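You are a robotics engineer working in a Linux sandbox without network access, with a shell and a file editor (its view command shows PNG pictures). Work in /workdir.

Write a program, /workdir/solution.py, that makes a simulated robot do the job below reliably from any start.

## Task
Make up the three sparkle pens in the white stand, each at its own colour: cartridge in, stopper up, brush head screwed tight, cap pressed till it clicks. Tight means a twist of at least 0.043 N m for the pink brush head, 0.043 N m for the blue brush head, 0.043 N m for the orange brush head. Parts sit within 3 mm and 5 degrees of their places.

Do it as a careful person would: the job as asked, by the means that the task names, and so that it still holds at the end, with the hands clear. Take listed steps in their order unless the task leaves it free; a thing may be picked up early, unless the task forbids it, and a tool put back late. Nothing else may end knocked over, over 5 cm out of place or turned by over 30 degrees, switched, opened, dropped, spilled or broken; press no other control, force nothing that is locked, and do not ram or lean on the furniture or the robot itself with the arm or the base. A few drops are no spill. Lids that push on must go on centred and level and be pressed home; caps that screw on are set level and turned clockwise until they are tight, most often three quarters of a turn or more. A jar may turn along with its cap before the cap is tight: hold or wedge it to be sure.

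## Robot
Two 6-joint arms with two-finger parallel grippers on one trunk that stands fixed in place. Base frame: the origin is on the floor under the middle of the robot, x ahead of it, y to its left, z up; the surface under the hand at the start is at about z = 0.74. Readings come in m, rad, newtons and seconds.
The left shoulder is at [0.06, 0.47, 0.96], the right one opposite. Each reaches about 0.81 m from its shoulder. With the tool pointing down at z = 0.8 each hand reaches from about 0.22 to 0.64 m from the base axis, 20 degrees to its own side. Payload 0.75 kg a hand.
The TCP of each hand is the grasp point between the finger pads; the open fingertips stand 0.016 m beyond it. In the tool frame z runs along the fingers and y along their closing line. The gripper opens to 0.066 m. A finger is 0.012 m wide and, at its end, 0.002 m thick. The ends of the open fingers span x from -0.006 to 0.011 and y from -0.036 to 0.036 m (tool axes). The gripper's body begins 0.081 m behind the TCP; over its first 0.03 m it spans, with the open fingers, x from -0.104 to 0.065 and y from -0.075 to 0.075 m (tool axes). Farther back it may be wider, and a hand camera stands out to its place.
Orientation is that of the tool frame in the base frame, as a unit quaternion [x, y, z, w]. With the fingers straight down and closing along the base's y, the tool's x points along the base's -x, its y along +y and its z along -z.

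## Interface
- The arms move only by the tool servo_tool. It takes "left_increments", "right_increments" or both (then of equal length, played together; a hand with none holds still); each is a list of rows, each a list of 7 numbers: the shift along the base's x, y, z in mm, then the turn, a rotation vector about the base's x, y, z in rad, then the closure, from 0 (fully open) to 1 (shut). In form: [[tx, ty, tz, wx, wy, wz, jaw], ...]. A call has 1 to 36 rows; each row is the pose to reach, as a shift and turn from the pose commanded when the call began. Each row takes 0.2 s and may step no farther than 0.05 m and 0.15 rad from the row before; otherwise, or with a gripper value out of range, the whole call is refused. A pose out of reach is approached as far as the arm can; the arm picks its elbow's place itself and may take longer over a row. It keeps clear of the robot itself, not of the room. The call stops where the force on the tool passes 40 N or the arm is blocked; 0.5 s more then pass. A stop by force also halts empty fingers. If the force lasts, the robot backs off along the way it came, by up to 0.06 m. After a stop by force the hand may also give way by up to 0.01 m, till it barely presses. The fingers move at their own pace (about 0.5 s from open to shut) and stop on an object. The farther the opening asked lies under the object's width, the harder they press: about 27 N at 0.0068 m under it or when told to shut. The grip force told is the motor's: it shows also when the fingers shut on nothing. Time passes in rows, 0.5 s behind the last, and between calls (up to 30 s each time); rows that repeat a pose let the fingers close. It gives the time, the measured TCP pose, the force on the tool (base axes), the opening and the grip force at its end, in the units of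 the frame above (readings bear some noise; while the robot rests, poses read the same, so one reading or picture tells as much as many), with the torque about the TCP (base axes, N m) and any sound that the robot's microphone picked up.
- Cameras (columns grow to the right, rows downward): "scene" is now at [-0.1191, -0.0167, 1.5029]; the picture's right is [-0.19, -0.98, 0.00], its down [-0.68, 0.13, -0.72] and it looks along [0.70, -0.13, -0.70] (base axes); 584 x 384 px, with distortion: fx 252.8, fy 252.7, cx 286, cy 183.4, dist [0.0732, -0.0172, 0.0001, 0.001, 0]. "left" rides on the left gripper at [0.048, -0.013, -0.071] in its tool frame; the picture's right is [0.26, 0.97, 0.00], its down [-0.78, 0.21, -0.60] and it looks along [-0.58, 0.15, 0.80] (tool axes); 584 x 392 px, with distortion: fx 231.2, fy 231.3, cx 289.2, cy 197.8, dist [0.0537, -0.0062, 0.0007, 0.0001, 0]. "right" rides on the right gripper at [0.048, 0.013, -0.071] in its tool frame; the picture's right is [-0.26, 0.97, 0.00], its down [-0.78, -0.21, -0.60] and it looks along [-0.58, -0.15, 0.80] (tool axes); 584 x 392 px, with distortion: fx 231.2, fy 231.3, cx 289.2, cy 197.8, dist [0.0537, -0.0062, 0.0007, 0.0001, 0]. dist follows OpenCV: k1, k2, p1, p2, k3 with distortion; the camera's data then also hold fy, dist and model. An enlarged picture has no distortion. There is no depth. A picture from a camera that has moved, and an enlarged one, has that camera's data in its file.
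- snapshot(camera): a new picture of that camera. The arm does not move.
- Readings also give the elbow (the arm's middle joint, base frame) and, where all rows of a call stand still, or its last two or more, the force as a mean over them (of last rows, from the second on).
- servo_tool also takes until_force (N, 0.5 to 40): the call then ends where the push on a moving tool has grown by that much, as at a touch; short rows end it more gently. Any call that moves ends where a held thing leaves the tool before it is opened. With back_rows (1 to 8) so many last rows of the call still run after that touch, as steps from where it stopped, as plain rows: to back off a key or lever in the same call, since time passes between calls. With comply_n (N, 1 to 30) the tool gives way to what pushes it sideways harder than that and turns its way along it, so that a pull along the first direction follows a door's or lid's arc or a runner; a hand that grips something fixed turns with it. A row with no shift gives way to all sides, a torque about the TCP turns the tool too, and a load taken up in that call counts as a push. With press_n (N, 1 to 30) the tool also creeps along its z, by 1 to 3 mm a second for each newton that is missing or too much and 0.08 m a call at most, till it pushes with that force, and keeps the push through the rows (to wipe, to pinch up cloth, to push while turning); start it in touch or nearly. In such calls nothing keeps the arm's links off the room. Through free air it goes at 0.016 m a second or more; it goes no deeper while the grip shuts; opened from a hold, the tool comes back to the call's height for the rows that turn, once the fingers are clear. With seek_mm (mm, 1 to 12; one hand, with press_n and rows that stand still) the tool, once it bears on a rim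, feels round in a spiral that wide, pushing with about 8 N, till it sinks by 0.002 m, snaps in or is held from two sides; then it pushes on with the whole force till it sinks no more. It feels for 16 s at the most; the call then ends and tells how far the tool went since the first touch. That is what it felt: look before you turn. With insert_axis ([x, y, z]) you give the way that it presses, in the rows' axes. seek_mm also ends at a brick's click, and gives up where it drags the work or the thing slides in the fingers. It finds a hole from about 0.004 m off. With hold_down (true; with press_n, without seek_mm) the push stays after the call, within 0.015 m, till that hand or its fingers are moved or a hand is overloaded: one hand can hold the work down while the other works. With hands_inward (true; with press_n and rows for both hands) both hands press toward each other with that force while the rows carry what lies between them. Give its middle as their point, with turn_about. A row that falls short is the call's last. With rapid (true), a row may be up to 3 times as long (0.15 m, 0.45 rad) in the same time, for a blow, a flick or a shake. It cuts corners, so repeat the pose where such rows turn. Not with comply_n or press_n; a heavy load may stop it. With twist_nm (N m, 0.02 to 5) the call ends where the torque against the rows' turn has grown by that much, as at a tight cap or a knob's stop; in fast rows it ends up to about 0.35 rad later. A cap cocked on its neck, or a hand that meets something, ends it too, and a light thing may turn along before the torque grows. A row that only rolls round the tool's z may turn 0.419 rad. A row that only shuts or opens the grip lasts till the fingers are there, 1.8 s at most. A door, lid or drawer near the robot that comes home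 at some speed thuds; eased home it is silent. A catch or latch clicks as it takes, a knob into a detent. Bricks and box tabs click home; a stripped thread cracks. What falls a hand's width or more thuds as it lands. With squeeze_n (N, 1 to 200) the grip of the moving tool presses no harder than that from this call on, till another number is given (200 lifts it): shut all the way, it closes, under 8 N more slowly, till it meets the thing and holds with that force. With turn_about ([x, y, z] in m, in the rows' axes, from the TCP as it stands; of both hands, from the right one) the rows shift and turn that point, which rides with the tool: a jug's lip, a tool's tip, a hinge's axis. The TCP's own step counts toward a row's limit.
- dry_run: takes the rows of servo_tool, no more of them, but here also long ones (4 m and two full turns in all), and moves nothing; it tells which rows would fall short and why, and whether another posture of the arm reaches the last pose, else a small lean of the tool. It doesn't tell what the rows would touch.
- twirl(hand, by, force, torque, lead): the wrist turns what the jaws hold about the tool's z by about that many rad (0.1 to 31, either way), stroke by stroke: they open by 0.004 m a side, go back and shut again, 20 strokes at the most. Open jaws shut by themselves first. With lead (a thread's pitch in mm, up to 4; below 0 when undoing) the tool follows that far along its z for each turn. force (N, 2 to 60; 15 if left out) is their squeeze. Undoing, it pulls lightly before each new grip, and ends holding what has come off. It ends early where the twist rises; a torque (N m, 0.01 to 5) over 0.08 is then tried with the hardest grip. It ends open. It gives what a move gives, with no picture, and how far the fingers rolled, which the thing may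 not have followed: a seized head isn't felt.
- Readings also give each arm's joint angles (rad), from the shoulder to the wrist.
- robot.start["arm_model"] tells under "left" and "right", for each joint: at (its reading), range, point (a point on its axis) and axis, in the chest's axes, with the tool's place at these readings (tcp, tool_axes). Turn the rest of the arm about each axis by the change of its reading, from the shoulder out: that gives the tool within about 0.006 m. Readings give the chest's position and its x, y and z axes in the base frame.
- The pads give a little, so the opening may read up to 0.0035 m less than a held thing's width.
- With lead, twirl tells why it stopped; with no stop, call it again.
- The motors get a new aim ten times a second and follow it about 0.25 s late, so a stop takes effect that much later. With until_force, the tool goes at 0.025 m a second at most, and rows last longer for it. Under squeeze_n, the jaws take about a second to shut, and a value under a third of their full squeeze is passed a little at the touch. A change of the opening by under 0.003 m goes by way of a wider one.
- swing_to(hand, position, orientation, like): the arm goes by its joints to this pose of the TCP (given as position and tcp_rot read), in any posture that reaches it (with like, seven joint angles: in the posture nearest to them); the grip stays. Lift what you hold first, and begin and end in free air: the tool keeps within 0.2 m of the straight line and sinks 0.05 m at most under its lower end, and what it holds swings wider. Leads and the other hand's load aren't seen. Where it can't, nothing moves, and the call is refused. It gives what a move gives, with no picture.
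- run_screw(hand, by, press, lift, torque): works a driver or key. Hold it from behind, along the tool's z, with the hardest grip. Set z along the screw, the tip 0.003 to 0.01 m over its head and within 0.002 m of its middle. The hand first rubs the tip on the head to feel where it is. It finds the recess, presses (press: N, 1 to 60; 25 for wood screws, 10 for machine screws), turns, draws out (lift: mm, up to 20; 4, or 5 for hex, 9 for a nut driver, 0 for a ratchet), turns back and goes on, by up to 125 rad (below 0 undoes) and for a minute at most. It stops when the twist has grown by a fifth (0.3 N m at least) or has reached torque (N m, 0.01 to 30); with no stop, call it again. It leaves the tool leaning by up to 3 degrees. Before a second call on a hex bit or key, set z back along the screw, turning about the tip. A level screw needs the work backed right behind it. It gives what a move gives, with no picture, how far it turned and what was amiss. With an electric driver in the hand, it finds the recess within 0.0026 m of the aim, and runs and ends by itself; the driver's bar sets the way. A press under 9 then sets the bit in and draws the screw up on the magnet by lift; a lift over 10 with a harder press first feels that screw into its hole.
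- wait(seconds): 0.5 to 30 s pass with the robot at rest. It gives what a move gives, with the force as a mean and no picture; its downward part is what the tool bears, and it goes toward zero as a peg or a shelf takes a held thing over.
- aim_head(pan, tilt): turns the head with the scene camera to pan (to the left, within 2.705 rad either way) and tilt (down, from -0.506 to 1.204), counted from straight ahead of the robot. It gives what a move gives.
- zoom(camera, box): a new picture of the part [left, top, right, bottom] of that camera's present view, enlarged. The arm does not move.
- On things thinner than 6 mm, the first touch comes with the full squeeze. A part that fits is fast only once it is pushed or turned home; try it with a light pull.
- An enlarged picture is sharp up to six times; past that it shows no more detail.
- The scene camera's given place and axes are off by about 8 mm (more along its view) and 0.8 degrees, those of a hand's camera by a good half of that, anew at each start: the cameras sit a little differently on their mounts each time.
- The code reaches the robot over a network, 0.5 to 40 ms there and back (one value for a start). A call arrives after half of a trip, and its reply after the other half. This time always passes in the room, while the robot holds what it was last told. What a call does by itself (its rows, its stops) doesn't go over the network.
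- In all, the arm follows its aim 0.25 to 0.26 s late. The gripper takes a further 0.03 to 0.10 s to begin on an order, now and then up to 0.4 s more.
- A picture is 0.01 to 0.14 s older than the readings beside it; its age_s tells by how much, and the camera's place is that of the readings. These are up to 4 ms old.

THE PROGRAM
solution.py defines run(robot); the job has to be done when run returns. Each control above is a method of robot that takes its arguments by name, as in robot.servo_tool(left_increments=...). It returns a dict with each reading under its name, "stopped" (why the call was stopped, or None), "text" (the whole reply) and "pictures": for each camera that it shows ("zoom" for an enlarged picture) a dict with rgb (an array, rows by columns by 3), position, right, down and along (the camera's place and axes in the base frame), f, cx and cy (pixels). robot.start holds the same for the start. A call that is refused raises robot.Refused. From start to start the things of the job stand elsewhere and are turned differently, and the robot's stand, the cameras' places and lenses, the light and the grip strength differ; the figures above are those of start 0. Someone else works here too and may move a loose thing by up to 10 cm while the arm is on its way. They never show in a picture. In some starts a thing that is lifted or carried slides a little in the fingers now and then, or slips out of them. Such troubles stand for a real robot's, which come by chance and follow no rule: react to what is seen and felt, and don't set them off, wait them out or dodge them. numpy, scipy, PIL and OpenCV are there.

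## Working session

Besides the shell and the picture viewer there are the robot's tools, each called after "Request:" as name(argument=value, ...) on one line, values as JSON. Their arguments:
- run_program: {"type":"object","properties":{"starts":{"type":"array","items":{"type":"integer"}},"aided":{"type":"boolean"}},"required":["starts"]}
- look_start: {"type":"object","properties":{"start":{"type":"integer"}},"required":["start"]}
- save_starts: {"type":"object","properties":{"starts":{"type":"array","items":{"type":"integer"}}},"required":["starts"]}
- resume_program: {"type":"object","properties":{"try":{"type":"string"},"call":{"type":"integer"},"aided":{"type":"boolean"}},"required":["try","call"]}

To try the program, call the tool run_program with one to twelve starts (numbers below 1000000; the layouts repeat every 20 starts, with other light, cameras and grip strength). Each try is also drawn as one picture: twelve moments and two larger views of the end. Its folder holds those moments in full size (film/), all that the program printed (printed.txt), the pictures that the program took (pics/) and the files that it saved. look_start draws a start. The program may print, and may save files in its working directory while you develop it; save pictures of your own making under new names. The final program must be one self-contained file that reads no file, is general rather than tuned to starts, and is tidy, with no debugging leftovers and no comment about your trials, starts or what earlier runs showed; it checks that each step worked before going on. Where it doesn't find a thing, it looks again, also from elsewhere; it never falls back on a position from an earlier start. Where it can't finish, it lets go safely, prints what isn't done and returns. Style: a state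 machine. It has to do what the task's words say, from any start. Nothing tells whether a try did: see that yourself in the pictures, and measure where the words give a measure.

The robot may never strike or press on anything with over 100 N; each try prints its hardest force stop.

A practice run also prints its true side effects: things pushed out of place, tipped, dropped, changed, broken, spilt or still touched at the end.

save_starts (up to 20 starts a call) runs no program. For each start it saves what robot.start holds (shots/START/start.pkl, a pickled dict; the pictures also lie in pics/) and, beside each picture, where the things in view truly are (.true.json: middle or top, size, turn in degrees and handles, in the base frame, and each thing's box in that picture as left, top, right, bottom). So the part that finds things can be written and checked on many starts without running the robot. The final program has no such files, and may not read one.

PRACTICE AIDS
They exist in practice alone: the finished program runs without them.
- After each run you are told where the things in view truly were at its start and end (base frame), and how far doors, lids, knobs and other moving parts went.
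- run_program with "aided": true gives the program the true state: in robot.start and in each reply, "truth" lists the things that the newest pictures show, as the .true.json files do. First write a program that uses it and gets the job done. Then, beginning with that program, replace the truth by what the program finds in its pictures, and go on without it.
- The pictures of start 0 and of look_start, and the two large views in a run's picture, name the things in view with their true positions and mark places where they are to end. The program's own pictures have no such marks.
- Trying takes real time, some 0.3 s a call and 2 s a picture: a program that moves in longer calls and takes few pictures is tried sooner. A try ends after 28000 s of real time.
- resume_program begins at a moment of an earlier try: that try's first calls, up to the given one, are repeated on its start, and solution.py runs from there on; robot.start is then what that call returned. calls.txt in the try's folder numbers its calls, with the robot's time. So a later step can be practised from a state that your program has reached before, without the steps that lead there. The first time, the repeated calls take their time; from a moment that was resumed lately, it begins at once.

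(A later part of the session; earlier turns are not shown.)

Request:
run_program(starts=[200,201,202,203,204,205,206,207,208,209,210,211])

```text
start 200: the program ran to its end; ended at 1917 s after 1479 calls; force stops 0; side effects: none; picture: runs/038_start200/film.png
truly, at the start (base frame, m): pink pen barrel middle [0.52, 0.28, 0.797], turned -90.0 degrees; pink ink cartridge middle [0.39, 0.225, 0.793], turned -90.0 degrees; blue pen barrel middle [0.52, 0.225, 0.797], turned -76.0 degrees; blue ink cartridge middle [0.39, 0.335, 0.793], turned -90.0 degrees; orange pen barrel middle [0.52, 0.335, 0.797], turned -110.0 degrees; orange ink cartridge middle [0.39, 0.28, 0.793], turned -90.0 degrees; pink brush head middle [0.431, -0.209, 0.776], turned -116.0 degrees; pink brush cap middle [0.352, -0.178, 0.77], turned -11.0 degrees; blue brush head middle [0.524, -0.039, 0.776], turned 66.0 degrees; blue brush cap middle [0.342, -0.25, 0.77], turned -121.0 degrees; orange brush head middle [0.476, -0.133, 0.776], turned 12.0 degrees; orange brush cap middle [0.345, -0.04, 0.77], turned 142.0 degrees; pen stand middle [0.49, 0.07, 0.767], turned -90.0 degrees; black project board middle [0.45, 0.07, 0.756], turned -90.0 degrees; address label middle [0.576, 0.51, 0.815], turned -90.0 degrees; label feeder middle [0.616, 0.51, 0.777], turned -90.0 degrees
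truly, at the end (base frame, m): pink pen barrel middle [0.491, 0.12, 0.803], turned -90.0 degrees; blue pen barrel middle [0.49, 0.07, 0.803], turned -151.0 degrees; orange pen barrel middle [0.49, 0.02, 0.803], turned -91.0 degrees; pink brush head middle [0.491, 0.12, 0.864], turned -27.0 degrees; pink brush cap middle [0.491, 0.12, 0.878], turned -58.0 degrees; blue brush head middle [0.49, 0.07, 0.864], turned -137.0 degrees; blue brush cap middle [0.49, 0.07, 0.878], turned 30.0 degrees; orange brush head middle [0.49, 0.02, 0.864], turned -122.0 degrees; orange brush cap middle [0.49, 0.02, 0.878], turned -127.0 degrees; red mailer right front ear middle [0.325, 0.645, 0.741], turned to -0.0 degrees (shut 90.0, open 0.0); red mailer right inner wall middle [0.41, 0.572, 0.741], turned to 0.0 degrees (shut 90.0, open 0.0); red mailer right wall top middle [0.41, 0.604, 0.741], turned to 0.0 degrees (shut 90.0, open 0.0); red mailer right outer wall middle [0.41, 0.637, 0.741], turned to -0.0 degrees (shut 90.0, open 0.0); address label middle [0.576, 0.51, 0.815], turned -90.0 degrees; red mailer front wall middle [0.324, 0.76, 0.741], turned to 0.0 degrees (shut 90.0, open 0.0); red mailer right back ear middle [0.495, 0.645, 0.741], turned to 0.0 degrees (shut 90.0, open 0.0)
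truly, parts that move: red mailer right front ear turns from 90 (shut) to 0 (open) degrees: -0 at the start, -0 to -0 on the way, -0 at the end; red mailer right inner wall turns from 90 (shut) to 0 (open) degrees: 0 at the start, 0 to 0 on the way, 0 at the end; red mailer right wall top turns from 90 (shut) to 0 (open) degrees: 0 at the start, 0 to 0 on the way, 0 at the end; red mailer right outer wall turns from 90 (shut) to 0 (open) degrees: -0 at the start, -0 to -0 on the way, -0 at the end; red mailer front wall turns from 90 (shut) to 0 (open) degrees: 0 at the start, 0 to 0 on the way, 0 at the end; red mailer right back ear turns from 90 (shut) to 0 (open) degrees: 0 at the start, 0 to 0 on the way, 0 at the end
orange barrel: in place
blue barrel: in place
pink barrel: in place
orange cartridge: in place
blue cartridge: in place
pink cartridge: in place
pink head: in place
blue head: in place
orange head: in place
pink cap: in place
blue cap: in place
orange cap: in place
All three pens are made up.

start 201: the program ran to its end; ended at 1864 s after 1390 calls; force stops 0; side effects: none; picture: runs/038_start201/film.png
truly, at the start (base frame, m): pink pen barrel middle [0.47, 0.33, 0.797], turned -90.0 degrees; pink ink cartridge middle [0.34, 0.275, 0.793], turned -90.0 degrees; blue pen barrel middle [0.47, 0.275, 0.797], turned -76.0 degrees; blue ink cartridge middle [0.34, 0.385, 0.793], turned -90.0 degrees; orange pen barrel middle [0.47, 0.385, 0.797], turned -110.0 degrees; orange ink cartridge middle [0.34, 0.33, 0.793], turned -90.0 degrees; pink brush head middle [0.563, -0.177, 0.776], turned -168.0 degrees; pink brush cap middle [0.373, -0.111, 0.77], turned -152.0 degrees; blue brush head middle [0.517, -0.059,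 0.776], turned -88.0 degrees; blue brush cap middle [0.365, -0.187, 0.77], turned -94.0 degrees; orange brush head middle [0.564, -0.119, 0.776], turned -32.0 degrees; orange brush cap middle [0.314, -0.071, 0.77], turned -104.0 degrees; pen stand middle [0.44, 0.12, 0.767], turned -90.0 degrees; black project board middle [0.4, 0.12, 0.756], turned -90.0 degrees; address label middle [0.526, 0.56, 0.815], turned -90.0 degrees; sparkle pen leaflet middle [0.706, 0.202, 0.873], turned -82.0 degrees
truly, at the end (base frame, m): pink pen barrel middle [0.44, 0.17, 0.803], turned -151.0 degrees; blue pen barrel middle [0.44, 0.12, 0.803], turned -150.0 degrees; orange pen barrel middle [0.44, 0.07, 0.803], turned -151.0 degrees; pink brush head middle [0.44, 0.17, 0.864], turned -17.0 degrees; pink brush cap middle [0.44, 0.17, 0.878], turned -123.0 degrees; blue brush head middle [0.44, 0.12, 0.864], turned 153.0 degrees; blue brush cap middle [0.44, 0.12, 0.878], turned 134.0 degrees; orange brush head middle [0.44, 0.07, 0.864], turned 116.0 degrees; orange brush cap middle [0.44, 0.07, 0.878], turned -60.0 degrees; address label middle [0.526, 0.56, 0.815], turned -90.0 degrees; red mailer right inner wall middle [0.36, 0.622, 0.741], turned to 0.0 degrees (shut 90.0, open 0.0); red mailer right wall top middle [0.36, 0.654, 0.741], turned to 0.0 degrees (shut 90.0, open 0.0); red mailer right front ear middle [0.275, 0.695, 0.741], turned to -0.0 degrees (shut 90.0, open 0.0); red mailer right outer wall middle [0.36, 0.687, 0.741], turned to -0.0 degrees (shut 90.0, open 0.0); red mailer right back ear middle [0.445, 0.695, 0.741], turned to 0.0 degrees (shut 90.0, open 0.0); label feeder middle [0.566, 0.56, 0.777], turned -90.0 degrees
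truly, parts that move: red mailer right inner wall turns from 90 (shut) to 0 (open) degrees: 0 at the start, 0 to 0 on the way, 0 at the end; red mailer right wall top turns from 90 (shut) to 0 (open) degrees: 0 at the start, 0 to 0 on the way, 0 at the end; red mailer right front ear turns from 90 (shut) to 0 (open) degrees: -0 at the start, -0 to -0 on the way, -0 at the end; red mailer right outer wall turns from 90 (shut) to 0 (open) degrees: -0 at the start, -0 to -0 on the way, -0 at the end; red mailer right back ear turns from 90 (shut) to 0 (open) degrees: 0 at the start, 0 to 0 on the way, 0 at the end
orange barrel: in place
blue barrel: in place
pink barrel: in place
orange cartridge: in place
blue cartridge: in place
pink cartridge: in place
pink head: in place
blue head: in place
orange head: in place
pink cap: in place
blue cap: in place
orange cap: in place
All three pens are made up.

start 202: the program ran to its end; ended at 1772 s after 1414 calls; force stops 0; side effects: none; picture: runs/038_start202/film.png
truly, at the start (base frame, m): pink pen barrel middle [0.52, 0.23, 0.797], turned -90.0 degrees; pink ink cartridge middle [0.39, 0.175, 0.793], turned -90.0 degrees; blue pen barrel middle [0.52, 0.175, 0.797], turned -76.0 degrees; blue ink cartridge middle [0.39, 0.285, 0.793], turned -90.0 degrees; orange pen barrel middle [0.52, 0.285, 0.797], turned -110.0 degrees; orange ink cartridge middle [0.39, 0.23, 0.793], turned -90.0 degrees; pink brush head middle [0.49, -0.23, 0.776], turned -117.0 degrees; pink brush cap middle [0.293, -0.209, 0.77], turned 95.0 degrees; blue brush head middle [0.52, -0.135, 0.776], turned -90.0 degrees; blue brush cap middle [0.382, -0.336, 0.77], turned -38.0 degrees; orange brush head middle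 [0.529, -0.172, 0.776], turned -13.0 degrees; orange brush cap middle [0.438, -0.138, 0.77], turned -19.0 degrees; black project board middle [0.45, 0.02, 0.756], turned -90.0 degrees; pen stand middle [0.49, 0.02, 0.767], turned -90.0 degrees
truly, at the end (base frame, m): pink pen barrel middle [0.491, 0.071, 0.803], turned -90.0 degrees; blue pen barrel middle [0.49, 0.021, 0.803], turned -150.0 degrees; orange pen barrel middle [0.49, -0.029, 0.803], turned -90.0 degrees; pink brush head middle [0.491, 0.071, 0.864], turned 153.0 degrees; pink brush cap middle [0.491, 0.071, 0.878], turned -161.0 degrees; blue brush head middle [0.49, 0.021, 0.864], turned 151.0 degrees; blue brush cap middle [0.49, 0.021, 0.878], turned 111.0 degrees; orange brush head middle [0.49, -0.029, 0.864], turned 150.0 degrees; orange brush cap middle [0.49, -0.029, 0.878], turned 26.0 degrees; red mailer right front ear middle [0.325, 0.595, 0.741], turned to -0.0 degrees (shut 90.0, open 0.0); red mailer right wall top middle [0.41, 0.554, 0.741], turned to 0.0 degrees (shut 90.0, open 0.0); red mailer right outer wall middle [0.41, 0.587, 0.741], turned to -0.0 degrees (shut 90.0, open 0.0); red mailer right inner wall middle [0.41, 0.522, 0.741], turned to 0.0 degrees (shut 90.0, open 0.0); red mailer front wall middle [0.324, 0.71, 0.741], turned to 0.0 degrees (shut 90.0, open 0.0); red mailer middle [0.41, 0.71, 0.741], turned -90.0 degrees; red mailer right back ear middle [0.494, 0.595, 0.741], turned to 0.0 degrees (shut 90.0, open 0.0)
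truly, parts that move: red mailer right front ear turns from 90 (shut) to 0 (open) degrees: -0 at the start, -0 to -0 on the way, -0 at the end; red mailer right wall top turns from 90 (shut) to 0 (open) degrees: 0 at the start, 0 to 0 on the way, 0 at the end; red mailer right outer wall turns from 90 (shut) to 0 (open) degrees: -0 at the start, -0 to -0 on the way, -0 at the end; red mailer right inner wall turns from 90 (shut) to 0 (open) degrees: 0 at the start, 0 to 0 on the way, 0 at the end; red mailer front wall turns from 90 (shut) to 0 (open) degrees: 0 at the start, 0 to 0 on the way, 0 at the end; red mailer right back ear turns from 90 (shut) to 0 (open) degrees: 0 at the start, 0 to 0 on the way, 0 at the end
orange barrel: in place
blue barrel: in place
pink barrel: in place
orange cartridge: in place
blue cartridge: in place
pink cartridge: in place
pink head: in place
blue head: in place
orange head: in place
pink cap: in place
blue cap: in place
orange cap: in place
All three pens are made up.

start 203: the program ran to its end; ended at 1869 s after 1510 calls; force stops 0; side effects: none; picture: runs/038_start203/film.png
truly, at the start (base frame, m): pink pen barrel middle [0.52, 0.18, 0.797], turned -90.0 degrees; pink ink cartridge middle [0.39, 0.125, 0.793], turned -90.0 degrees; blue pen barrel middle [0.52, 0.125, 0.797], turned -76.0 degrees; blue ink cartridge middle [0.39, 0.235, 0.793], turned -90.0 degrees; orange pen barrel middle [0.52, 0.235, 0.797], turned -110.0 degrees; orange ink cartridge middle [0.39, 0.18, 0.793], turned -90.0 degrees; pink brush head middle [0.459, -0.365, 0.776], turned -60.0 degrees; pink brush cap middle [0.427, -0.18, 0.77], turned 36.0 degrees; blue brush head middle [0.497, -0.152, 0.776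], turned -73.0 degrees; blue brush cap middle [0.364, -0.343, 0.77], turned -8.0 degrees; orange brush head middle [0.57, -0.261, 0.776], turned -5.0 degrees; orange brush cap middle [0.419, -0.132, 0.77], turned -26.0 degrees; black project board middle [0.45, -0.03, 0.756], turned -90.0 degrees; pen stand middle [0.49, -0.03, 0.767], turned -90.0 degrees
truly, at the end (base frame, m): pink pen barrel middle [0.49, 0.02, 0.803], turned -90.0 degrees; blue pen barrel middle [0.49, -0.029, 0.803], turned -151.0 degrees; orange pen barrel middle [0.49, -0.08, 0.803], turned -91.0 degrees; pink brush head middle [0.49, 0.02, 0.864], turned -90.0 degrees; pink brush cap middle [0.49, 0.02, 0.878], turned -67.0 degrees; blue brush head middle [0.49, -0.029, 0.864], turned 51.0 degrees; blue brush cap middle [0.49, -0.029, 0.878], turned 172.0 degrees; orange brush head middle [0.49, -0.08, 0.864], turned -154.0 degrees; orange brush cap middle [0.49, -0.08, 0.878], turned 16.0 degrees; red mailer right front ear middle [0.325, 0.545, 0.741], turned to -0.0 degrees (shut 90.0, open 0.0); red mailer front wall middle [0.324, 0.66, 0.741], turned to 0.0 degrees (shut 90.0, open 0.0); red mailer right outer wall middle [0.41, 0.537, 0.741], turned to -0.0 degrees (shut 90.0, open 0.0); red mailer right wall top middle [0.41, 0.504, 0.741], turned to 0.0 degrees (shut 90.0, open 0.0); red mailer right inner wall middle [0.41, 0.472, 0.741], turned to 0.0 degrees (shut 90.0, open 0.0); red mailer middle [0.41, 0.66, 0.741], turned -90.0 degrees; red mailer right back ear middle [0.495, 0.545, 0.741], turned to 0.0 degrees (shut 90.0, open 0.0)
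truly, parts that move: red mailer right front ear turns from 90 (shut) to 0 (open) degrees: -0 at the start, -0 to -0 on the way, -0 at the end; red mailer front wall turns from 90 (shut) to 0 (open) degrees: 0 at the start, 0 to 0 on the way, 0 at the end; red mailer right outer wall turns from 90 (shut) to 0 (open) degrees: -0 at the start, -0 to -0 on the way, -0 at the end; red mailer right wall top turns from 90 (shut) to 0 (open) degrees: 0 at the start, 0 to 0 on the way, 0 at the end; red mailer right inner wall turns from 90 (shut) to 0 (open) degrees: 0 at the start, 0 to 0 on the way, 0 at the end; red mailer right back ear turns from 90 (shut) to 0 (open) degrees: 0 at the start, 0 to 0 on the way, 0 at the end
orange barrel: in place
blue barrel: in place
pink barrel: in place
orange cartridge: it sits in the fingers so that it can't be put in
orange cartridge: in place
blue cartridge: in place
pink cartridge: in place
pink head: in place
blue head: in place
orange head: in place
pink cap: in place
blue cap: in place
orange cap: in place
All three pens are made up.

start 204: the program ran to its end; ended at 1941 s after 1467 calls; force stops 0; side effects: none; picture: runs/038_start204/film.png
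truly, at the start (base frame, m): pink pen barrel middle [0.52, 0.13, 0.797], turned -90.0 degrees; pink ink cartridge middle [0.39, 0.075, 0.793], turned -90.0 degrees; blue pen barrel middle [0.52, 0.075, 0.797], turned -76.0 degrees; blue ink cartridge middle [0.39, 0.185, 0.793], turned -90.0 degrees; orange pen barrel middle [0.52, 0.185, 0.797], turned -110.0 degrees; orange ink cartridge middle [0.39, 0.13, 0.793], turned -90.0 degrees; pink brush head middle [0.545, -0.374, 0.776], turned 127.0 degrees; pink brush cap middle [0.43, -0.255, 0.77], turned 110.0 degrees; blue brush head middle [0.546, -0.169, 0.776], turned 111.0 degrees; blue brush cap middle [0.44, -0.355, 0.77], turned 104.0 degrees; orange brush head middle [0.556, -0.328, 0.776], turned -72.0 degrees; orange brush cap middle [0.402, -0.209, 0.77], turned 152.0 degrees; black project board middle [0.45, -0.08, 0.756], turned -90.0 degrees; pen stand middle [0.49, -0.08, 0.767], turned -90.0 degrees; sparkle pen leaflet middle [0.74, -0.021, 0.873], turned -91.0 degrees; address label middle [0.576, 0.36, 0.815], turned -90.0 degrees
truly, at the end (base frame, m): pink pen barrel middle [0.491, -0.03, 0.803], turned -150.0 degrees; blue pen barrel middle [0.49, -0.08, 0.803], turned -151.0 degrees; orange pen barrel middle [0.49, -0.13, 0.803], turned -90.0 degrees; pink brush head middle [0.491, -0.03, 0.864], turned -97.0 degrees; pink brush cap middle [0.491, -0.03, 0.878], turned -72.0 degrees; blue brush head middle [0.49, -0.08, 0.864], turned -147.0 degrees; blue brush cap middle [0.49, -0.08, 0.878], turned -61.0 degrees; orange brush head middle [0.49, -0.13, 0.864], turned 137.0 degrees; orange brush cap middle [0.49, -0.13, 0.878], turned -105.0 degrees; red mailer front wall middle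 [0.324, 0.61, 0.741], turned to 0.0 degrees (shut 90.0, open 0.0); red mailer right front ear middle [0.325, 0.495, 0.741], turned to -0.0 degrees (shut 90.0, open 0.0); red mailer middle [0.41, 0.61, 0.741], turned -90.0 degrees; red mailer right outer wall middle [0.41, 0.487, 0.741], turned to -0.0 degrees (shut 90.0, open 0.0); red mailer left front ear middle [0.325, 0.725, 0.741], turned to -0.0 degrees (shut 90.0, open 0.0); red mailer right wall top middle [0.41, 0.454, 0.741], turned to 0.0 degrees (shut 90.0, open 0.0); red mailer right inner wall middle [0.41, 0.422, 0.741], turned to 0.0 degrees (shut 90.0, open 0.0)
truly, parts that move: red mailer front wall turns from 90 (shut) to 0 (open) degrees: 0 at the start, 0 to 0 on the way, 0 at the end; red mailer right front ear turns from 90 (shut) to 0 (open) degrees: -0 at the start, -0 to -0 on the way, -0 at the end; red mailer right outer wall turns from 90 (shut) to 0 (open) degrees: -0 at the start, -0 to -0 on the way, -0 at the end; red mailer right inner wall turns from 90 (shut) to 0 (open) degrees: 0 at the start, 0 to 0 on the way, 0 at the end; red mailer right wall top turns from 90 (shut) to 0 (open) degrees: 0 at the start, 0 to 0 on the way, 0 at the end; red mailer left front ear turns from 90 (shut) to 0 (open) degrees: -0 at the start, -0 to -0 on the way, -0 at the end
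orange barrel: it sits in the fingers so that it can't be put in
orange barrel: in place
blue barrel: in place
pink barrel: in place
orange cartridge: in place
blue cartridge: in place
pink cartridge: in place
pink head: in place
blue head: in place
orange head: in place
pink cap: in place
blue cap: in place
orange cap: in place
All three pens are made up.

start 205: the program ran to its end; ended at 1893 s after 1434 calls; force stops 0; side effects: none; picture: runs/038_start205/film.png
truly, at the start (base frame, m): pink pen barrel middle [0.42, 0.13, 0.797], turned -90.0 degrees; pink ink cartridge middle [0.29, 0.075, 0.793], turned -90.0 degrees; blue pen barrel middle [0.42, 0.075, 0.797], turned -76.0 degrees; blue ink cartridge middle [0.29, 0.185, 0.793], turned -90.0 degrees; orange pen barrel middle [0.42, 0.185, 0.797], turned -110.0 degrees; orange ink cartridge middle [0.29, 0.13, 0.793], turned -90.0 degrees; pink brush head middle [0.477, -0.355, 0.776], turned 136.0 degrees; pink brush cap middle [0.27, -0.291, 0.77], turned 16.0 degrees; blue brush head middle [0.331, -0.275, 0.776], turned -102.0 degrees; blue brush cap middle [0.277, -0.383, 0.77], turned -153.0 degrees; orange brush head middle [0.377, -0.317, 0.776], turned -45.0 degrees; orange brush cap middle [0.315, -0.17, 0.77], turned 36.0 degrees; pen stand middle [0.39, -0.08, 0.767], turned -90.0 degrees; black project board middle [0.35, -0.08, 0.756], turned -90.0 degrees; sparkle pen leaflet middle [0.683, -0.001, 0.873], turned -79.0 degrees; address label middle [0.476, 0.36, 0.815], turned -90.0 degrees
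truly, at the end (base frame, m): pink pen barrel middle [0.39, -0.03, 0.803], turned -151.0 degrees; blue pen barrel middle [0.39, -0.079, 0.803], turned -151.0 degrees; orange pen barrel middle [0.39, -0.13, 0.803], turned -30.0 degrees; pink brush head middle [0.39, -0.03, 0.864], turned -149.0 degrees; pink brush cap middle [0.39, -0.03, 0.878], turned -134.0 degrees; blue brush head middle [0.39, -0.079, 0.864], turned -118.0 degrees; blue brush cap middle [0.39, -0.079, 0.878], turned 13.0 degrees; orange brush head middle [0.39, -0.13, 0.864], turned -74.0 degrees; orange brush cap middle [0.39, -0.13, 0.878], turned 111.0 degrees; red mailer middle [0.31, 0.61, 0.741], turned -90.0 degrees; red mailer right outer wall middle [0.31, 0.487, 0.741], turned to -0.0 degrees (shut 90.0, open 0.0); red mailer front wall middle [0.224, 0.61, 0.741], turned to 0.0 degrees (shut 90.0, open 0.0); red mailer back wall middle [0.396, 0.61, 0.741], turned to -0.0 degrees (shut 90.0, open 0.0); red mailer right front ear middle [0.225, 0.495, 0.741], turned to -0.0 degrees (shut 90.0, open 0.0); red mailer right wall top middle [0.31, 0.454, 0.741], turned to 0.0 degrees (shut 90.0, open 0.0); red mailer right back ear middle [0.395, 0.495, 0.741], turned to 0.0 degrees (shut 90.0, open 0.0)
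truly, parts that move: red mailer right outer wall turns from 90 (shut) to 0 (open) degrees: -0 at the start, -0 to -0 on the way, -0 at the end; red mailer front wall turns from 90 (shut) to 0 (open) degrees: 0 at the start, 0 to 0 on the way, 0 at the end; red mailer right front ear turns from 90 (shut) to 0 (open) degrees: -0 at the start, -0 to -0 on the way, -0 at the end; red mailer right inner wall turns from 90 (shut) to 0 (open) degrees: 0 at the start, 0 to 0 on the way, 0 at the end; red mailer right wall top turns from 90 (shut) to 0 (open) degrees: 0 at the start, 0 to 0 on the way, 0 at the end; red mailer right back ear turns from 90 (shut) to 0 (open) degrees: 0 at the start, 0 to 0 on the way, 0 at the end; red mailer back wall turns from 90 (shut) to 0 (open) degrees: -0 at the start, -0 to -0 on the way, -0 at the end
orange barrel: in place
blue barrel: in place
pink barrel: in place
orange cartridge: in place
blue cartridge: in place
pink cartridge: in place
pink head: in place
blue head: in place
orange head: in place
pink cap: in place
blue cap: in place
orange cap: in place
All three pens are made up.

start 206: the program ran to its end; ended at 1837 s after 1444 calls; force stops 0; side effects: none; picture: runs/038_start206/film.png
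truly, at the start (base frame, m): pink pen barrel middle [0.47, 0.28, 0.797], turned -90.0 degrees; pink ink cartridge middle [0.34, 0.225, 0.793], turned -90.0 degrees; blue pen barrel middle [0.47, 0.225, 0.797], turned -76.0 degrees; blue ink cartridge middle [0.34, 0.335, 0.793], turned -90.0 degrees; orange pen barrel middle [0.47, 0.335, 0.797], turned -110.0 degrees; orange ink cartridge middle [0.34, 0.28, 0.793], turned -90.0 degrees; pink brush head middle [0.512, -0.261, 0.776], turned 164.0 degrees; pink brush cap middle [0.388, -0.158, 0.77], turned -50.0 degrees; blue brush head middle [0.431, -0.098, 0.776], turned 26.0 degrees; blue brush cap middle [0.351, -0.317, 0.748], turned -179.0 degrees; orange brush head middle [0.55, -0.159, 0.776], turned 91.0 degrees; orange brush cap middle [0.331, -0.118, 0.77], turned -42.0 degrees; pen stand middle [0.44, 0.07, 0.767], turned -90.0 degrees; black project board middle [0.4, 0.07, 0.756], turned -90.0 degrees
truly, at the end (base frame, m): pink pen barrel middle [0.441, 0.121, 0.803], turned -90.0 degrees; blue pen barrel middle [0.44, 0.071, 0.803], turned -150.0 degrees; orange pen barrel middle [0.44, 0.02, 0.803], turned -151.0 degrees; pink brush head middle [0.441, 0.121, 0.864], turned 106.0 degrees; pink brush cap middle [0.441, 0.121, 0.878], turned -170.0 degrees; blue brush head middle [0.44, 0.071, 0.864], turned 162.0 degrees; blue brush cap middle [0.44, 0.071, 0.878], turned -62.0 degrees; orange brush head middle [0.44, 0.02, 0.864], turned -29.0 degrees; orange brush cap middle [0.44, 0.02, 0.878], turned 2.0 degrees; red mailer right inner wall middle [0.36, 0.572, 0.741], turned to 0.0 degrees (shut 90.0, open 0.0); red mailer right wall top middle [0.36, 0.604, 0.741], turned to 0.0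 degrees (shut 90.0, open 0.0); address label middle [0.526, 0.51, 0.815], turned -90.0 degrees; red mailer right front ear middle [0.275, 0.645, 0.741], turned to -0.0 degrees (shut 90.0, open 0.0); red mailer right outer wall middle [0.36, 0.637, 0.741], turned to -0.0 degrees (shut 90.0, open 0.0); red mailer right back ear middle [0.445, 0.645, 0.741], turned to 0.0 degrees (shut 90.0, open 0.0); red mailer front wall middle [0.274, 0.76, 0.741], turned to 0.0 degrees (shut 90.0, open 0.0)
truly, parts that move: red mailer right inner wall turns from 90 (shut) to 0 (open) degrees: 0 at the start, 0 to 0 on the way, 0 at the end; red mailer right wall top turns from 90 (shut) to 0 (open) degrees: 0 at the start, 0 to 0 on the way, 0 at the end; red mailer right front ear turns from 90 (shut) to 0 (open) degrees: -0 at the start, -0 to -0 on the way, -0 at the end; red mailer right back ear turns from 90 (shut) to 0 (open) degrees: 0 at the start, 0 to 0 on the way, 0 at the end; red mailer right outer wall turns from 90 (shut) to 0 (open) degrees: -0 at the start, -0 to -0 on the way, -0 at the end; red mailer front wall turns from 90 (shut) to 0 (open) degrees: 0 at the start, 0 to 0 on the way, 0 at the end
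orange barrel: in place
blue barrel: in place
pink barrel: in place
orange cartridge: in place
blue cartridge: in place
pink cartridge: in place
pink head: in place
blue head: in place
orange head: in place
pink cap: in place
blue cap: in place
orange cap: in place
All three pens are made up.

start 207: the program ran to its end; ended at 1860 s after 1402 calls; force stops 0; side effects: none; picture: runs/038_start207/film.png
truly, at the start (base frame, m): pink pen barrel middle [0.47, 0.18, 0.797], turned -90.0 degrees; pink ink cartridge middle [0.34, 0.125, 0.793], turned -90.0 degrees; blue pen barrel middle [0.47, 0.125, 0.797], turned -76.0 degrees; blue ink cartridge middle [0.34, 0.235, 0.793], turned -90.0 degrees; orange pen barrel middle [0.47, 0.235, 0.797], turned -110.0 degrees; orange ink cartridge middle [0.34, 0.18, 0.793], turned -90.0 degrees; pink brush head middle [0.47, -0.366, 0.776], turned 33.0 degrees; pink brush cap middle [0.418, -0.225, 0.77], turned 1.0 degrees; blue brush head middle [0.458, -0.194, 0.776], turned 21.0 degrees; blue brush cap middle [0.398, -0.341, 0.77], turned 172.0 degrees; orange brush head middle [0.468, -0.274, 0.776], turned 91.0 degrees; orange brush cap middle [0.416, -0.171, 0.77], turned 167.0 degrees; black project board middle [0.4, -0.03, 0.756], turned -90.0 degrees; pen stand middle [0.44, -0.03, 0.767], turned -90.0 degrees
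truly, at the end (base frame, m): pink pen barrel middle [0.343, -0.032, 0.797], turned -135.0 degrees; pink ink cartridge middle [0.34, 0.125, 0.793], turned -90.0 degrees; blue pen barrel middle [0.44, -0.023, 0.807], turned -150.0 degrees; blue ink cartridge middle [0.44, -0.024, 0.817], turned 54.0 degrees; orange pen barrel middle [0.44, -0.072, 0.804], turned -30.0 degrees; pink brush head middle [0.47, -0.366, 0.776], turned 33.0 degrees; pink brush cap middle [0.418, -0.225, 0.77], turned 1.0 degrees; blue brush head middle [0.458, -0.194, 0.776], turned 21.0 degrees; blue brush cap middle [0.398, -0.341, 0.77], turned 172.0 degrees; orange brush head middle [0.44, -0.076, 0.865], turned -145.0 degrees; orange brush cap middle [0.44, -0.076, 0.88], turned -135.0 degrees; red mailer right front ear middle [0.275, 0.545, 0.741], turned to -0.0 degrees (shut 90.0, open 0.0); red mailer right outer wall middle [0.36, 0.537, 0.741], turned to -0.0 degrees (shut 90.0, open 0.0); red mailer right wall top middle [0.36, 0.504, 0.741], turned to 0.0 degrees (shut 90.0, open 0.0); red mailer front wall middle [0.274, 0.66, 0.741], turned to 0.0 degrees (shut 90.0, open 0.0); red mailer right inner wall middle [0.36, 0.472, 0.741], turned to 0.0 degrees (shut 90.0, open 0.0)
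truly, parts that move: red mailer right front ear turns from 90 (shut) to 0 (open) degrees: -0 at the start, -0 to -0 on the way, -0 at the end; red mailer right outer wall turns from 90 (shut) to 0 (open) degrees: -0 at the start, -0 to -0 on the way, -0 at the end; red mailer right wall top turns from 90 (shut) to 0 (open) degrees: 0 at the start, 0 to 0 on the way, 0 at the end; red mailer front wall turns from 90 (shut) to 0 (open) degrees: 0 at the start, 0 to 0 on the way, 0 at the end; red mailer right inner wall turns from 90 (shut) to 0 (open) degrees: 0 at the start, 0 to 0 on the way, 0 at the end; red mailer right lid wing turns from 90 (shut) to 0 (open) degrees: 0 at the start, 0 to 0 on the way, 0 at the end; red mailer right back ear turns from 90 (shut) to 0 (open) degrees: 0 at the start, 0 to 0 on the way, 0 at the end
orange barrel: in place
blue barrel: in place
pink barrel: its place is not to be made out
pink barrel: its place is not to be made out
pink barrel: its place is not to be made out
pink barrel: its place is not to be made out
pink barrel: its place is not to be made out
pink barrel: its place is not to be made out
pink barrel: its place is not to be made out
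orange cartridge: in place
blue cartridge: it does not stay where it is seen
blue cartridge: it is not to be found
blue cartridge: it is not to be found
orange head: in place
orange cap: in place
Not done: pink barrel, pink cartridge, pink head, pink cap, blue cartridge, blue head, blue cap

start 208: the program ran to its end; ended at 1902 s after 1477 calls; force stops 0; side effects: none; picture: runs/038_start208/film.png
truly, at the start (base frame, m): pink pen barrel middle [0.42, 0.23, 0.797], turned -90.0 degrees; pink ink cartridge middle [0.29, 0.175, 0.793], turned -90.0 degrees; blue pen barrel middle [0.42, 0.175, 0.797], turned -76.0 degrees; blue ink cartridge middle [0.29, 0.285, 0.793], turned -90.0 degrees; orange pen barrel middle [0.42, 0.285, 0.797], turned -110.0 degrees; orange ink cartridge middle [0.29, 0.23, 0.793], turned -90.0 degrees; pink brush head middle [0.487, -0.309, 0.776], turned 113.0 degrees; pink brush cap middle [0.277, -0.187, 0.77], turned -122.0 degrees; blue brush head middle [0.475, -0.123, 0.776], turned -105.0 degrees; blue brush cap middle [0.331, -0.288, 0.77], turned 23.0 degrees; orange brush head middle [0.369, -0.215, 0.776], turned -88.0 degrees; orange brush cap middle [0.336, -0.079, 0.77], turned -97.0 degrees; pen stand middle [0.39, 0.02, 0.767], turned -90.0 degrees; black project board middle [0.35, 0.02, 0.756], turned -90.0 degrees; address label middle [0.476, 0.46, 0.815], turned -90.0 degrees; sparkle pen leaflet middle [0.67, 0.02, 0.873], turned -79.0 degrees
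truly, at the end (base frame, m): pink pen barrel middle [0.389, 0.07, 0.803], turned -150.0 degrees; blue pen barrel middle [0.389, 0.02, 0.803], turned -150.0 degrees; orange pen barrel middle [0.389, -0.03, 0.803], turned -90.0 degrees; pink brush head middle [0.389, 0.07, 0.864], turned 15.0 degrees; pink brush cap middle [0.389, 0.07, 0.878], turned 101.0 degrees; blue brush head middle [0.389, 0.02, 0.864], turned 90.0 degrees; blue brush cap middle [0.389, 0.02, 0.878], turned -97.0 degrees; orange brush head middle [0.389, -0.03, 0.864], turned -43.0 degrees; orange brush cap middle [0.389, -0.03, 0.878], turned -66.0 degrees; red mailer right wall top middle [0.31, 0.554, 0.741], turned to 0.0 degrees (shut 90.0, open 0.0); red mailer right outer wall middle [0.31, 0.587, 0.741], turned to -0.0 degrees (shut 90.0, open 0.0); address label middle [0.476, 0.46, 0.815], turned -90.0 degrees; red mailer right inner wall middle [0.31, 0.522, 0.741], turned to 0.0 degrees (shut 90.0, open 0.0); red mailer right front ear middle [0.225, 0.595, 0.741], turned to -0.0 degrees (shut 90.0, open 0.0); red mailer right back ear middle [0.395, 0.595, 0.741], turned to 0.0 degrees (shut 90.0, open 0.0); red mailer middle [0.31, 0.71, 0.741], turned -90.0 degrees
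truly, parts that move: red mailer right wall top turns from 90 (shut) to 0 (open) degrees: 0 at the start, 0 to 0 on the way, 0 at the end; red mailer right outer wall turns from 90 (shut) to 0 (open) degrees: -0 at the start, -0 to -0 on the way, -0 at the end; red mailer right inner wall turns from 90 (shut) to 0 (open) degrees: 0 at the start, 0 to 0 on the way, 0 at the end; red mailer right lid wing turns from 90 (shut) to 0 (open) degrees: 0 at the start, 0 to 0 on the way, 0 at the end; red mailer right front ear turns from 90 (shut) to 0 (open) degrees: -0 at the start, -0 to -0 on the way, -0 at the end; red mailer right back ear turns from 90 (shut) to 0 (open) degrees: 0 at the start, 0 to 0 on the way, 0 at the end
orange barrel: in place
blue barrel: in place
pink barrel: in place
orange cartridge: in place
blue cartridge: in place
pink cartridge: in place
pink head: in place
blue head: in place
orange head: in place
pink cap: in place
blue cap: in place
orange cap: in place
All three pens are made up.

start 209: the program ran to its end; ended at 1884 s after 1427 calls; force stops 0; side effects: none; picture: runs/038_start209/film.png
truly, at the start (base frame, m): pink pen barrel middle [0.57, 0.23, 0.797], turned -90.0 degrees; pink ink cartridge middle [0.44, 0.175, 0.793], turned -90.0 degrees; blue pen barrel middle [0.57, 0.175, 0.797], turned -76.0 degrees; blue ink cartridge middle [0.44, 0.285, 0.793], turned -90.0 degrees; orange pen barrel middle [0.57, 0.285, 0.797], turned -110.0 degrees; orange ink cartridge middle [0.44, 0.23, 0.793], turned -90.0 degrees; pink brush head middle [0.506, -0.301, 0.776], turned 30.0 degrees; pink brush cap middle [0.44, -0.19, 0.77], turned -90.0 degrees; blue brush head middle [0.481, -0.168, 0.776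], turned -115.0 degrees; blue brush cap middle [0.377, -0.279, 0.77], turned -180.0 degrees; orange brush head middle [0.592, -0.21, 0.776], turned 103.0 degrees; orange brush cap middle [0.383, -0.109, 0.77], turned 103.0 degrees; black project board middle [0.5, 0.02, 0.756], turned -90.0 degrees; pen stand middle [0.54, 0.02, 0.767], turned -90.0 degrees
truly, at the end (base frame, m): pink pen barrel middle [0.541, 0.071, 0.803], turned -150.0 degrees; blue pen barrel middle [0.54, 0.02, 0.803], turned -150.0 degrees; orange pen barrel middle [0.54, -0.029, 0.803], turned -90.0 degrees; pink brush head middle [0.541, 0.071, 0.864], turned 150.0 degrees; pink brush cap middle [0.541, 0.071, 0.878], turned 163.0 degrees; blue brush head middle [0.54, 0.02, 0.864], turned -13.0 degrees; blue brush cap middle [0.54, 0.02, 0.878], turned 29.0 degrees; orange brush head middle [0.541, -0.029, 0.864], turned 14.0 degrees; orange brush cap middle [0.541, -0.029, 0.878], turned -16.0 degrees; red mailer right front ear middle [0.375, 0.595, 0.741], turned to -0.0 degrees (shut 90.0, open 0.0); red mailer right wall top middle [0.46, 0.554, 0.741], turned to 0.0 degrees (shut 90.0, open 0.0); red mailer right outer wall middle [0.46, 0.587, 0.741], turned to -0.0 degrees (shut 90.0, open 0.0); red mailer right inner wall middle [0.46, 0.522, 0.741], turned to 0.0 degrees (shut 90.0, open 0.0); red mailer front wall middle [0.374, 0.71, 0.741], turned to 0.0 degrees (shut 90.0, open 0.0); red mailer middle [0.46, 0.71, 0.741], turned -90.0 degrees; red mailer right back ear middle [0.544, 0.595, 0.741], turned to 0.0 degrees (shut 90.0, open 0.0)
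truly, parts that move: red mailer right front ear turns from 90 (shut) to 0 (open) degrees: -0 at the start, -0 to -0 on the way, -0 at the end; red mailer right wall top turns from 90 (shut) to 0 (open) degrees: 0 at the start, 0 to 0 on the way, 0 at the end; red mailer front wall turns from 90 (shut) to 0 (open) degrees: 0 at the start, 0 to 0 on the way, 0 at the end; red mailer right outer wall turns from 90 (shut) to 0 (open) degrees: -0 at the start, -0 to -0 on the way, -0 at the end; red mailer right inner wall turns from 90 (shut) to 0 (open) degrees: 0 at the start, 0 to 0 on the way, 0 at the end; red mailer right back ear turns from 90 (shut) to 0 (open) degrees: 0 at the start, 0 to 0 on the way, 0 at the end
orange barrel: in place
blue barrel: in place
pink barrel: in place
orange cartridge: in place
blue cartridge: in place
pink cartridge: in place
pink head: in place
blue head: in place
orange head: in place
pink cap: in place
blue cap: in place
orange cap: in place
All three pens are made up.

start 210: the program ran to its end; ended at 1921 s after 1463 calls; force stops 0; side effects: none; picture: runs/038_start210/film.png
truly, at the start (base frame, m): pink pen barrel middle [0.57, 0.18, 0.797], turned -90.0 degrees; pink ink cartridge middle [0.44, 0.125, 0.793], turned -90.0 degrees; blue pen barrel middle [0.57, 0.125, 0.797], turned -76.0 degrees; blue ink cartridge middle [0.44, 0.235, 0.793], turned -90.0 degrees; orange pen barrel middle [0.57, 0.235, 0.797], turned -110.0 degrees; orange ink cartridge middle [0.44, 0.18, 0.793], turned -90.0 degrees; pink brush head middle [0.497, -0.331, 0.776], turned 138.0 degrees; pink brush cap middle [0.37, -0.244, 0.77], turned 81.0 degrees; blue brush head middle [0.625, -0.19, 0.776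], turned -56.0 degrees; blue brush cap middle [0.471, -0.384, 0.77], turned -110.0 degrees; orange brush head middle [0.542, -0.247, 0.776], turned 29.0 degrees; orange brush cap middle [0.387, -0.199, 0.77], turned 132.0 degrees; black project board middle [0.5, -0.03, 0.756], turned -90.0 degrees; pen stand middle [0.54, -0.03, 0.767], turned -90.0 degrees
truly, at the end (base frame, m): pink pen barrel middle [0.54, 0.021, 0.803], turned -151.0 degrees; blue pen barrel middle [0.54, -0.029, 0.803], turned -150.0 degrees; orange pen barrel middle [0.54, -0.079, 0.803], turned -91.0 degrees; pink brush head middle [0.54, 0.021, 0.864], turned -119.0 degrees; pink brush cap middle [0.54, 0.021, 0.878], turned -53.0 degrees; blue brush head middle [0.54, -0.029, 0.864], turned 168.0 degrees; blue brush cap middle [0.54, -0.029, 0.878], turned 10.0 degrees; orange brush head middle [0.54, -0.079, 0.864], turned -152.0 degrees; orange brush cap middle [0.54, -0.079, 0.878], turned -63.0 degrees; red mailer right front ear middle [0.375, 0.545, 0.741], turned to -0.0 degrees (shut 90.0, open 0.0); red mailer front wall middle [0.374, 0.66, 0.741], turned to 0.0 degrees (shut 90.0, open 0.0); red mailer right outer wall middle [0.46, 0.537, 0.741], turned to -0.0 degrees (shut 90.0, open 0.0); red mailer right wall top middle [0.46, 0.504, 0.741], turned to 0.0 degrees (shut 90.0, open 0.0); red mailer right inner wall middle [0.46, 0.472, 0.741], turned to 0.0 degrees (shut 90.0, open 0.0); red mailer middle [0.46, 0.66, 0.741], turned -90.0 degrees; red mailer left front ear middle [0.375, 0.775, 0.741], turned to -0.0 degrees (shut 90.0, open 0.0)
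truly, parts that move: red mailer right front ear turns from 90 (shut) to 0 (open) degrees: -0 at the start, -0 to -0 on the way, -0 at the end; red mailer front wall turns from 90 (shut) to 0 (open) degrees: 0 at the start, 0 to 0 on the way, 0 at the end; red mailer right outer wall turns from 90 (shut) to 0 (open) degrees: -0 at the start, -0 to -0 on the way, -0 at the end; red mailer right wall top turns from 90 (shut) to 0 (open) degrees: 0 at the start, 0 to 0 on the way, 0 at the end; red mailer right inner wall turns from 90 (shut) to 0 (open) degrees: 0 at the start, 0 to 0 on the way, 0 at the end; red mailer left front ear turns from 90 (shut) to 0 (open) degrees: -0 at the start, -0 to -0 on the way, -0 at the end
orange barrel: in place
blue barrel: in place
pink barrel: in place
orange cartridge: in place
blue cartridge: in place
pink cartridge: in place
pink head: in place
blue head: in place
orange head: in place
pink cap: in place
blue cap: in place
orange cap: in place
All three pens are made up.

start 211: the program ran to its end; ended at 1978 s after 1554 calls; force stops 0; side effects: none; picture: runs/038_start211/film.png
truly, at the start (base frame, m): pink pen barrel middle [0.52, 0.28, 0.797], turned -90.0 degrees; pink ink cartridge middle [0.39, 0.225, 0.793], turned -90.0 degrees; blue pen barrel middle [0.52, 0.225, 0.797], turned -76.0 degrees; blue ink cartridge middle [0.39, 0.335, 0.793], turned -90.0 degrees; orange pen barrel middle [0.52, 0.335, 0.797], turned -110.0 degrees; orange ink cartridge middle [0.39, 0.28, 0.793], turned -90.0 degrees; pink brush head middle [0.472, -0.168, 0.776], turned 51.0 degrees; pink brush cap middle [0.34, -0.117, 0.77], turned 15.0 degrees; blue brush head middle [0.551, 0.03, 0.776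], turned -16.0 degrees; blue brush cap middle [0.391, -0.163, 0.77], turned 113.0 degrees; orange brush head middle [0.558, -0.126, 0.776], turned -121.0 degrees; orange brush cap middle [0.42, 0.027, 0.77], turned 60.0 degrees; pen stand middle [0.49, 0.07, 0.767], turned -90.0 degrees; black project board middle [0.45, 0.07, 0.756], turned -90.0 degrees; sparkle pen leaflet middle [0.75, 0.018, 0.873], turned -91.0 degrees; address label middle [0.576, 0.51, 0.815], turned -90.0 degrees
truly, at the end (base frame, m): pink pen barrel middle [0.49, 0.121, 0.803], turned -150.0 degrees; blue pen barrel middle [0.49, 0.071, 0.803], turned -150.0 degrees; orange pen barrel middle [0.49, 0.021, 0.803], turned -91.0 degrees; pink brush head middle [0.49, 0.121, 0.864], turned 165.0 degrees; pink brush cap middle [0.49, 0.121, 0.878], turned 31.0 degrees; blue brush head middle [0.49, 0.071, 0.864], turned -149.0 degrees; blue brush cap middle [0.49, 0.071, 0.878], turned -138.0 degrees; orange brush head middle [0.49, 0.021, 0.864], turned 105.0 degrees; orange brush cap middle [0.49, 0.021, 0.878], turned 76.0 degrees; red mailer right front ear middle [0.325, 0.645, 0.741], turned to -0.0 degrees (shut 90.0, open 0.0); red mailer right inner wall middle [0.41, 0.572, 0.741], turned to 0.0 degrees (shut 90.0, open 0.0); red mailer right wall top middle [0.41, 0.604, 0.741], turned to 0.0 degrees (shut 90.0, open 0.0); red mailer right outer wall middle [0.41, 0.637, 0.741], turned to -0.0 degrees (shut 90.0, open 0.0); address label middle [0.576, 0.51, 0.815], turned -90.0 degrees; red mailer right back ear middle [0.495, 0.645, 0.741], turned to 0.0 degrees (shut 90.0, open 0.0); red mailer front wall middle [0.324, 0.76, 0.741], turned to 0.0 degrees (shut 90.0, open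 0.0)
truly, parts that move: red mailer right front ear turns from 90 (shut) to 0 (open) degrees: -0 at the start, -0 to -0 on the way, -0 at the end; red mailer right inner wall turns from 90 (shut) to 0 (open) degrees: 0 at the start, 0 to 0 on the way, 0 at the end; red mailer right wall top turns from 90 (shut) to 0 (open) degrees: 0 at the start, 0 to 0 on the way, 0 at the end; red mailer right outer wall turns from 90 (shut) to 0 (open) degrees: -0 at the start, -0 to -0 on the way, -0 at the end; red mailer right back ear turns from 90 (shut) to 0 (open) degrees: 0 at the start, 0 to 0 on the way, 0 at the end; red mailer front wall turns from 90 (shut) to 0 (open) degrees: 0 at the start, 0 to 0 on the way, 0 at the end
orange barrel: in place
blue barrel: in place
pink barrel: in place
orange cartridge: in place
blue cartridge: in place
pink cartridge: in place
pink head: in place
blue head: in place
orange head: in place
pink cap: in place
blue cap: in place
orange cap: in place
All three pens are made up.
```

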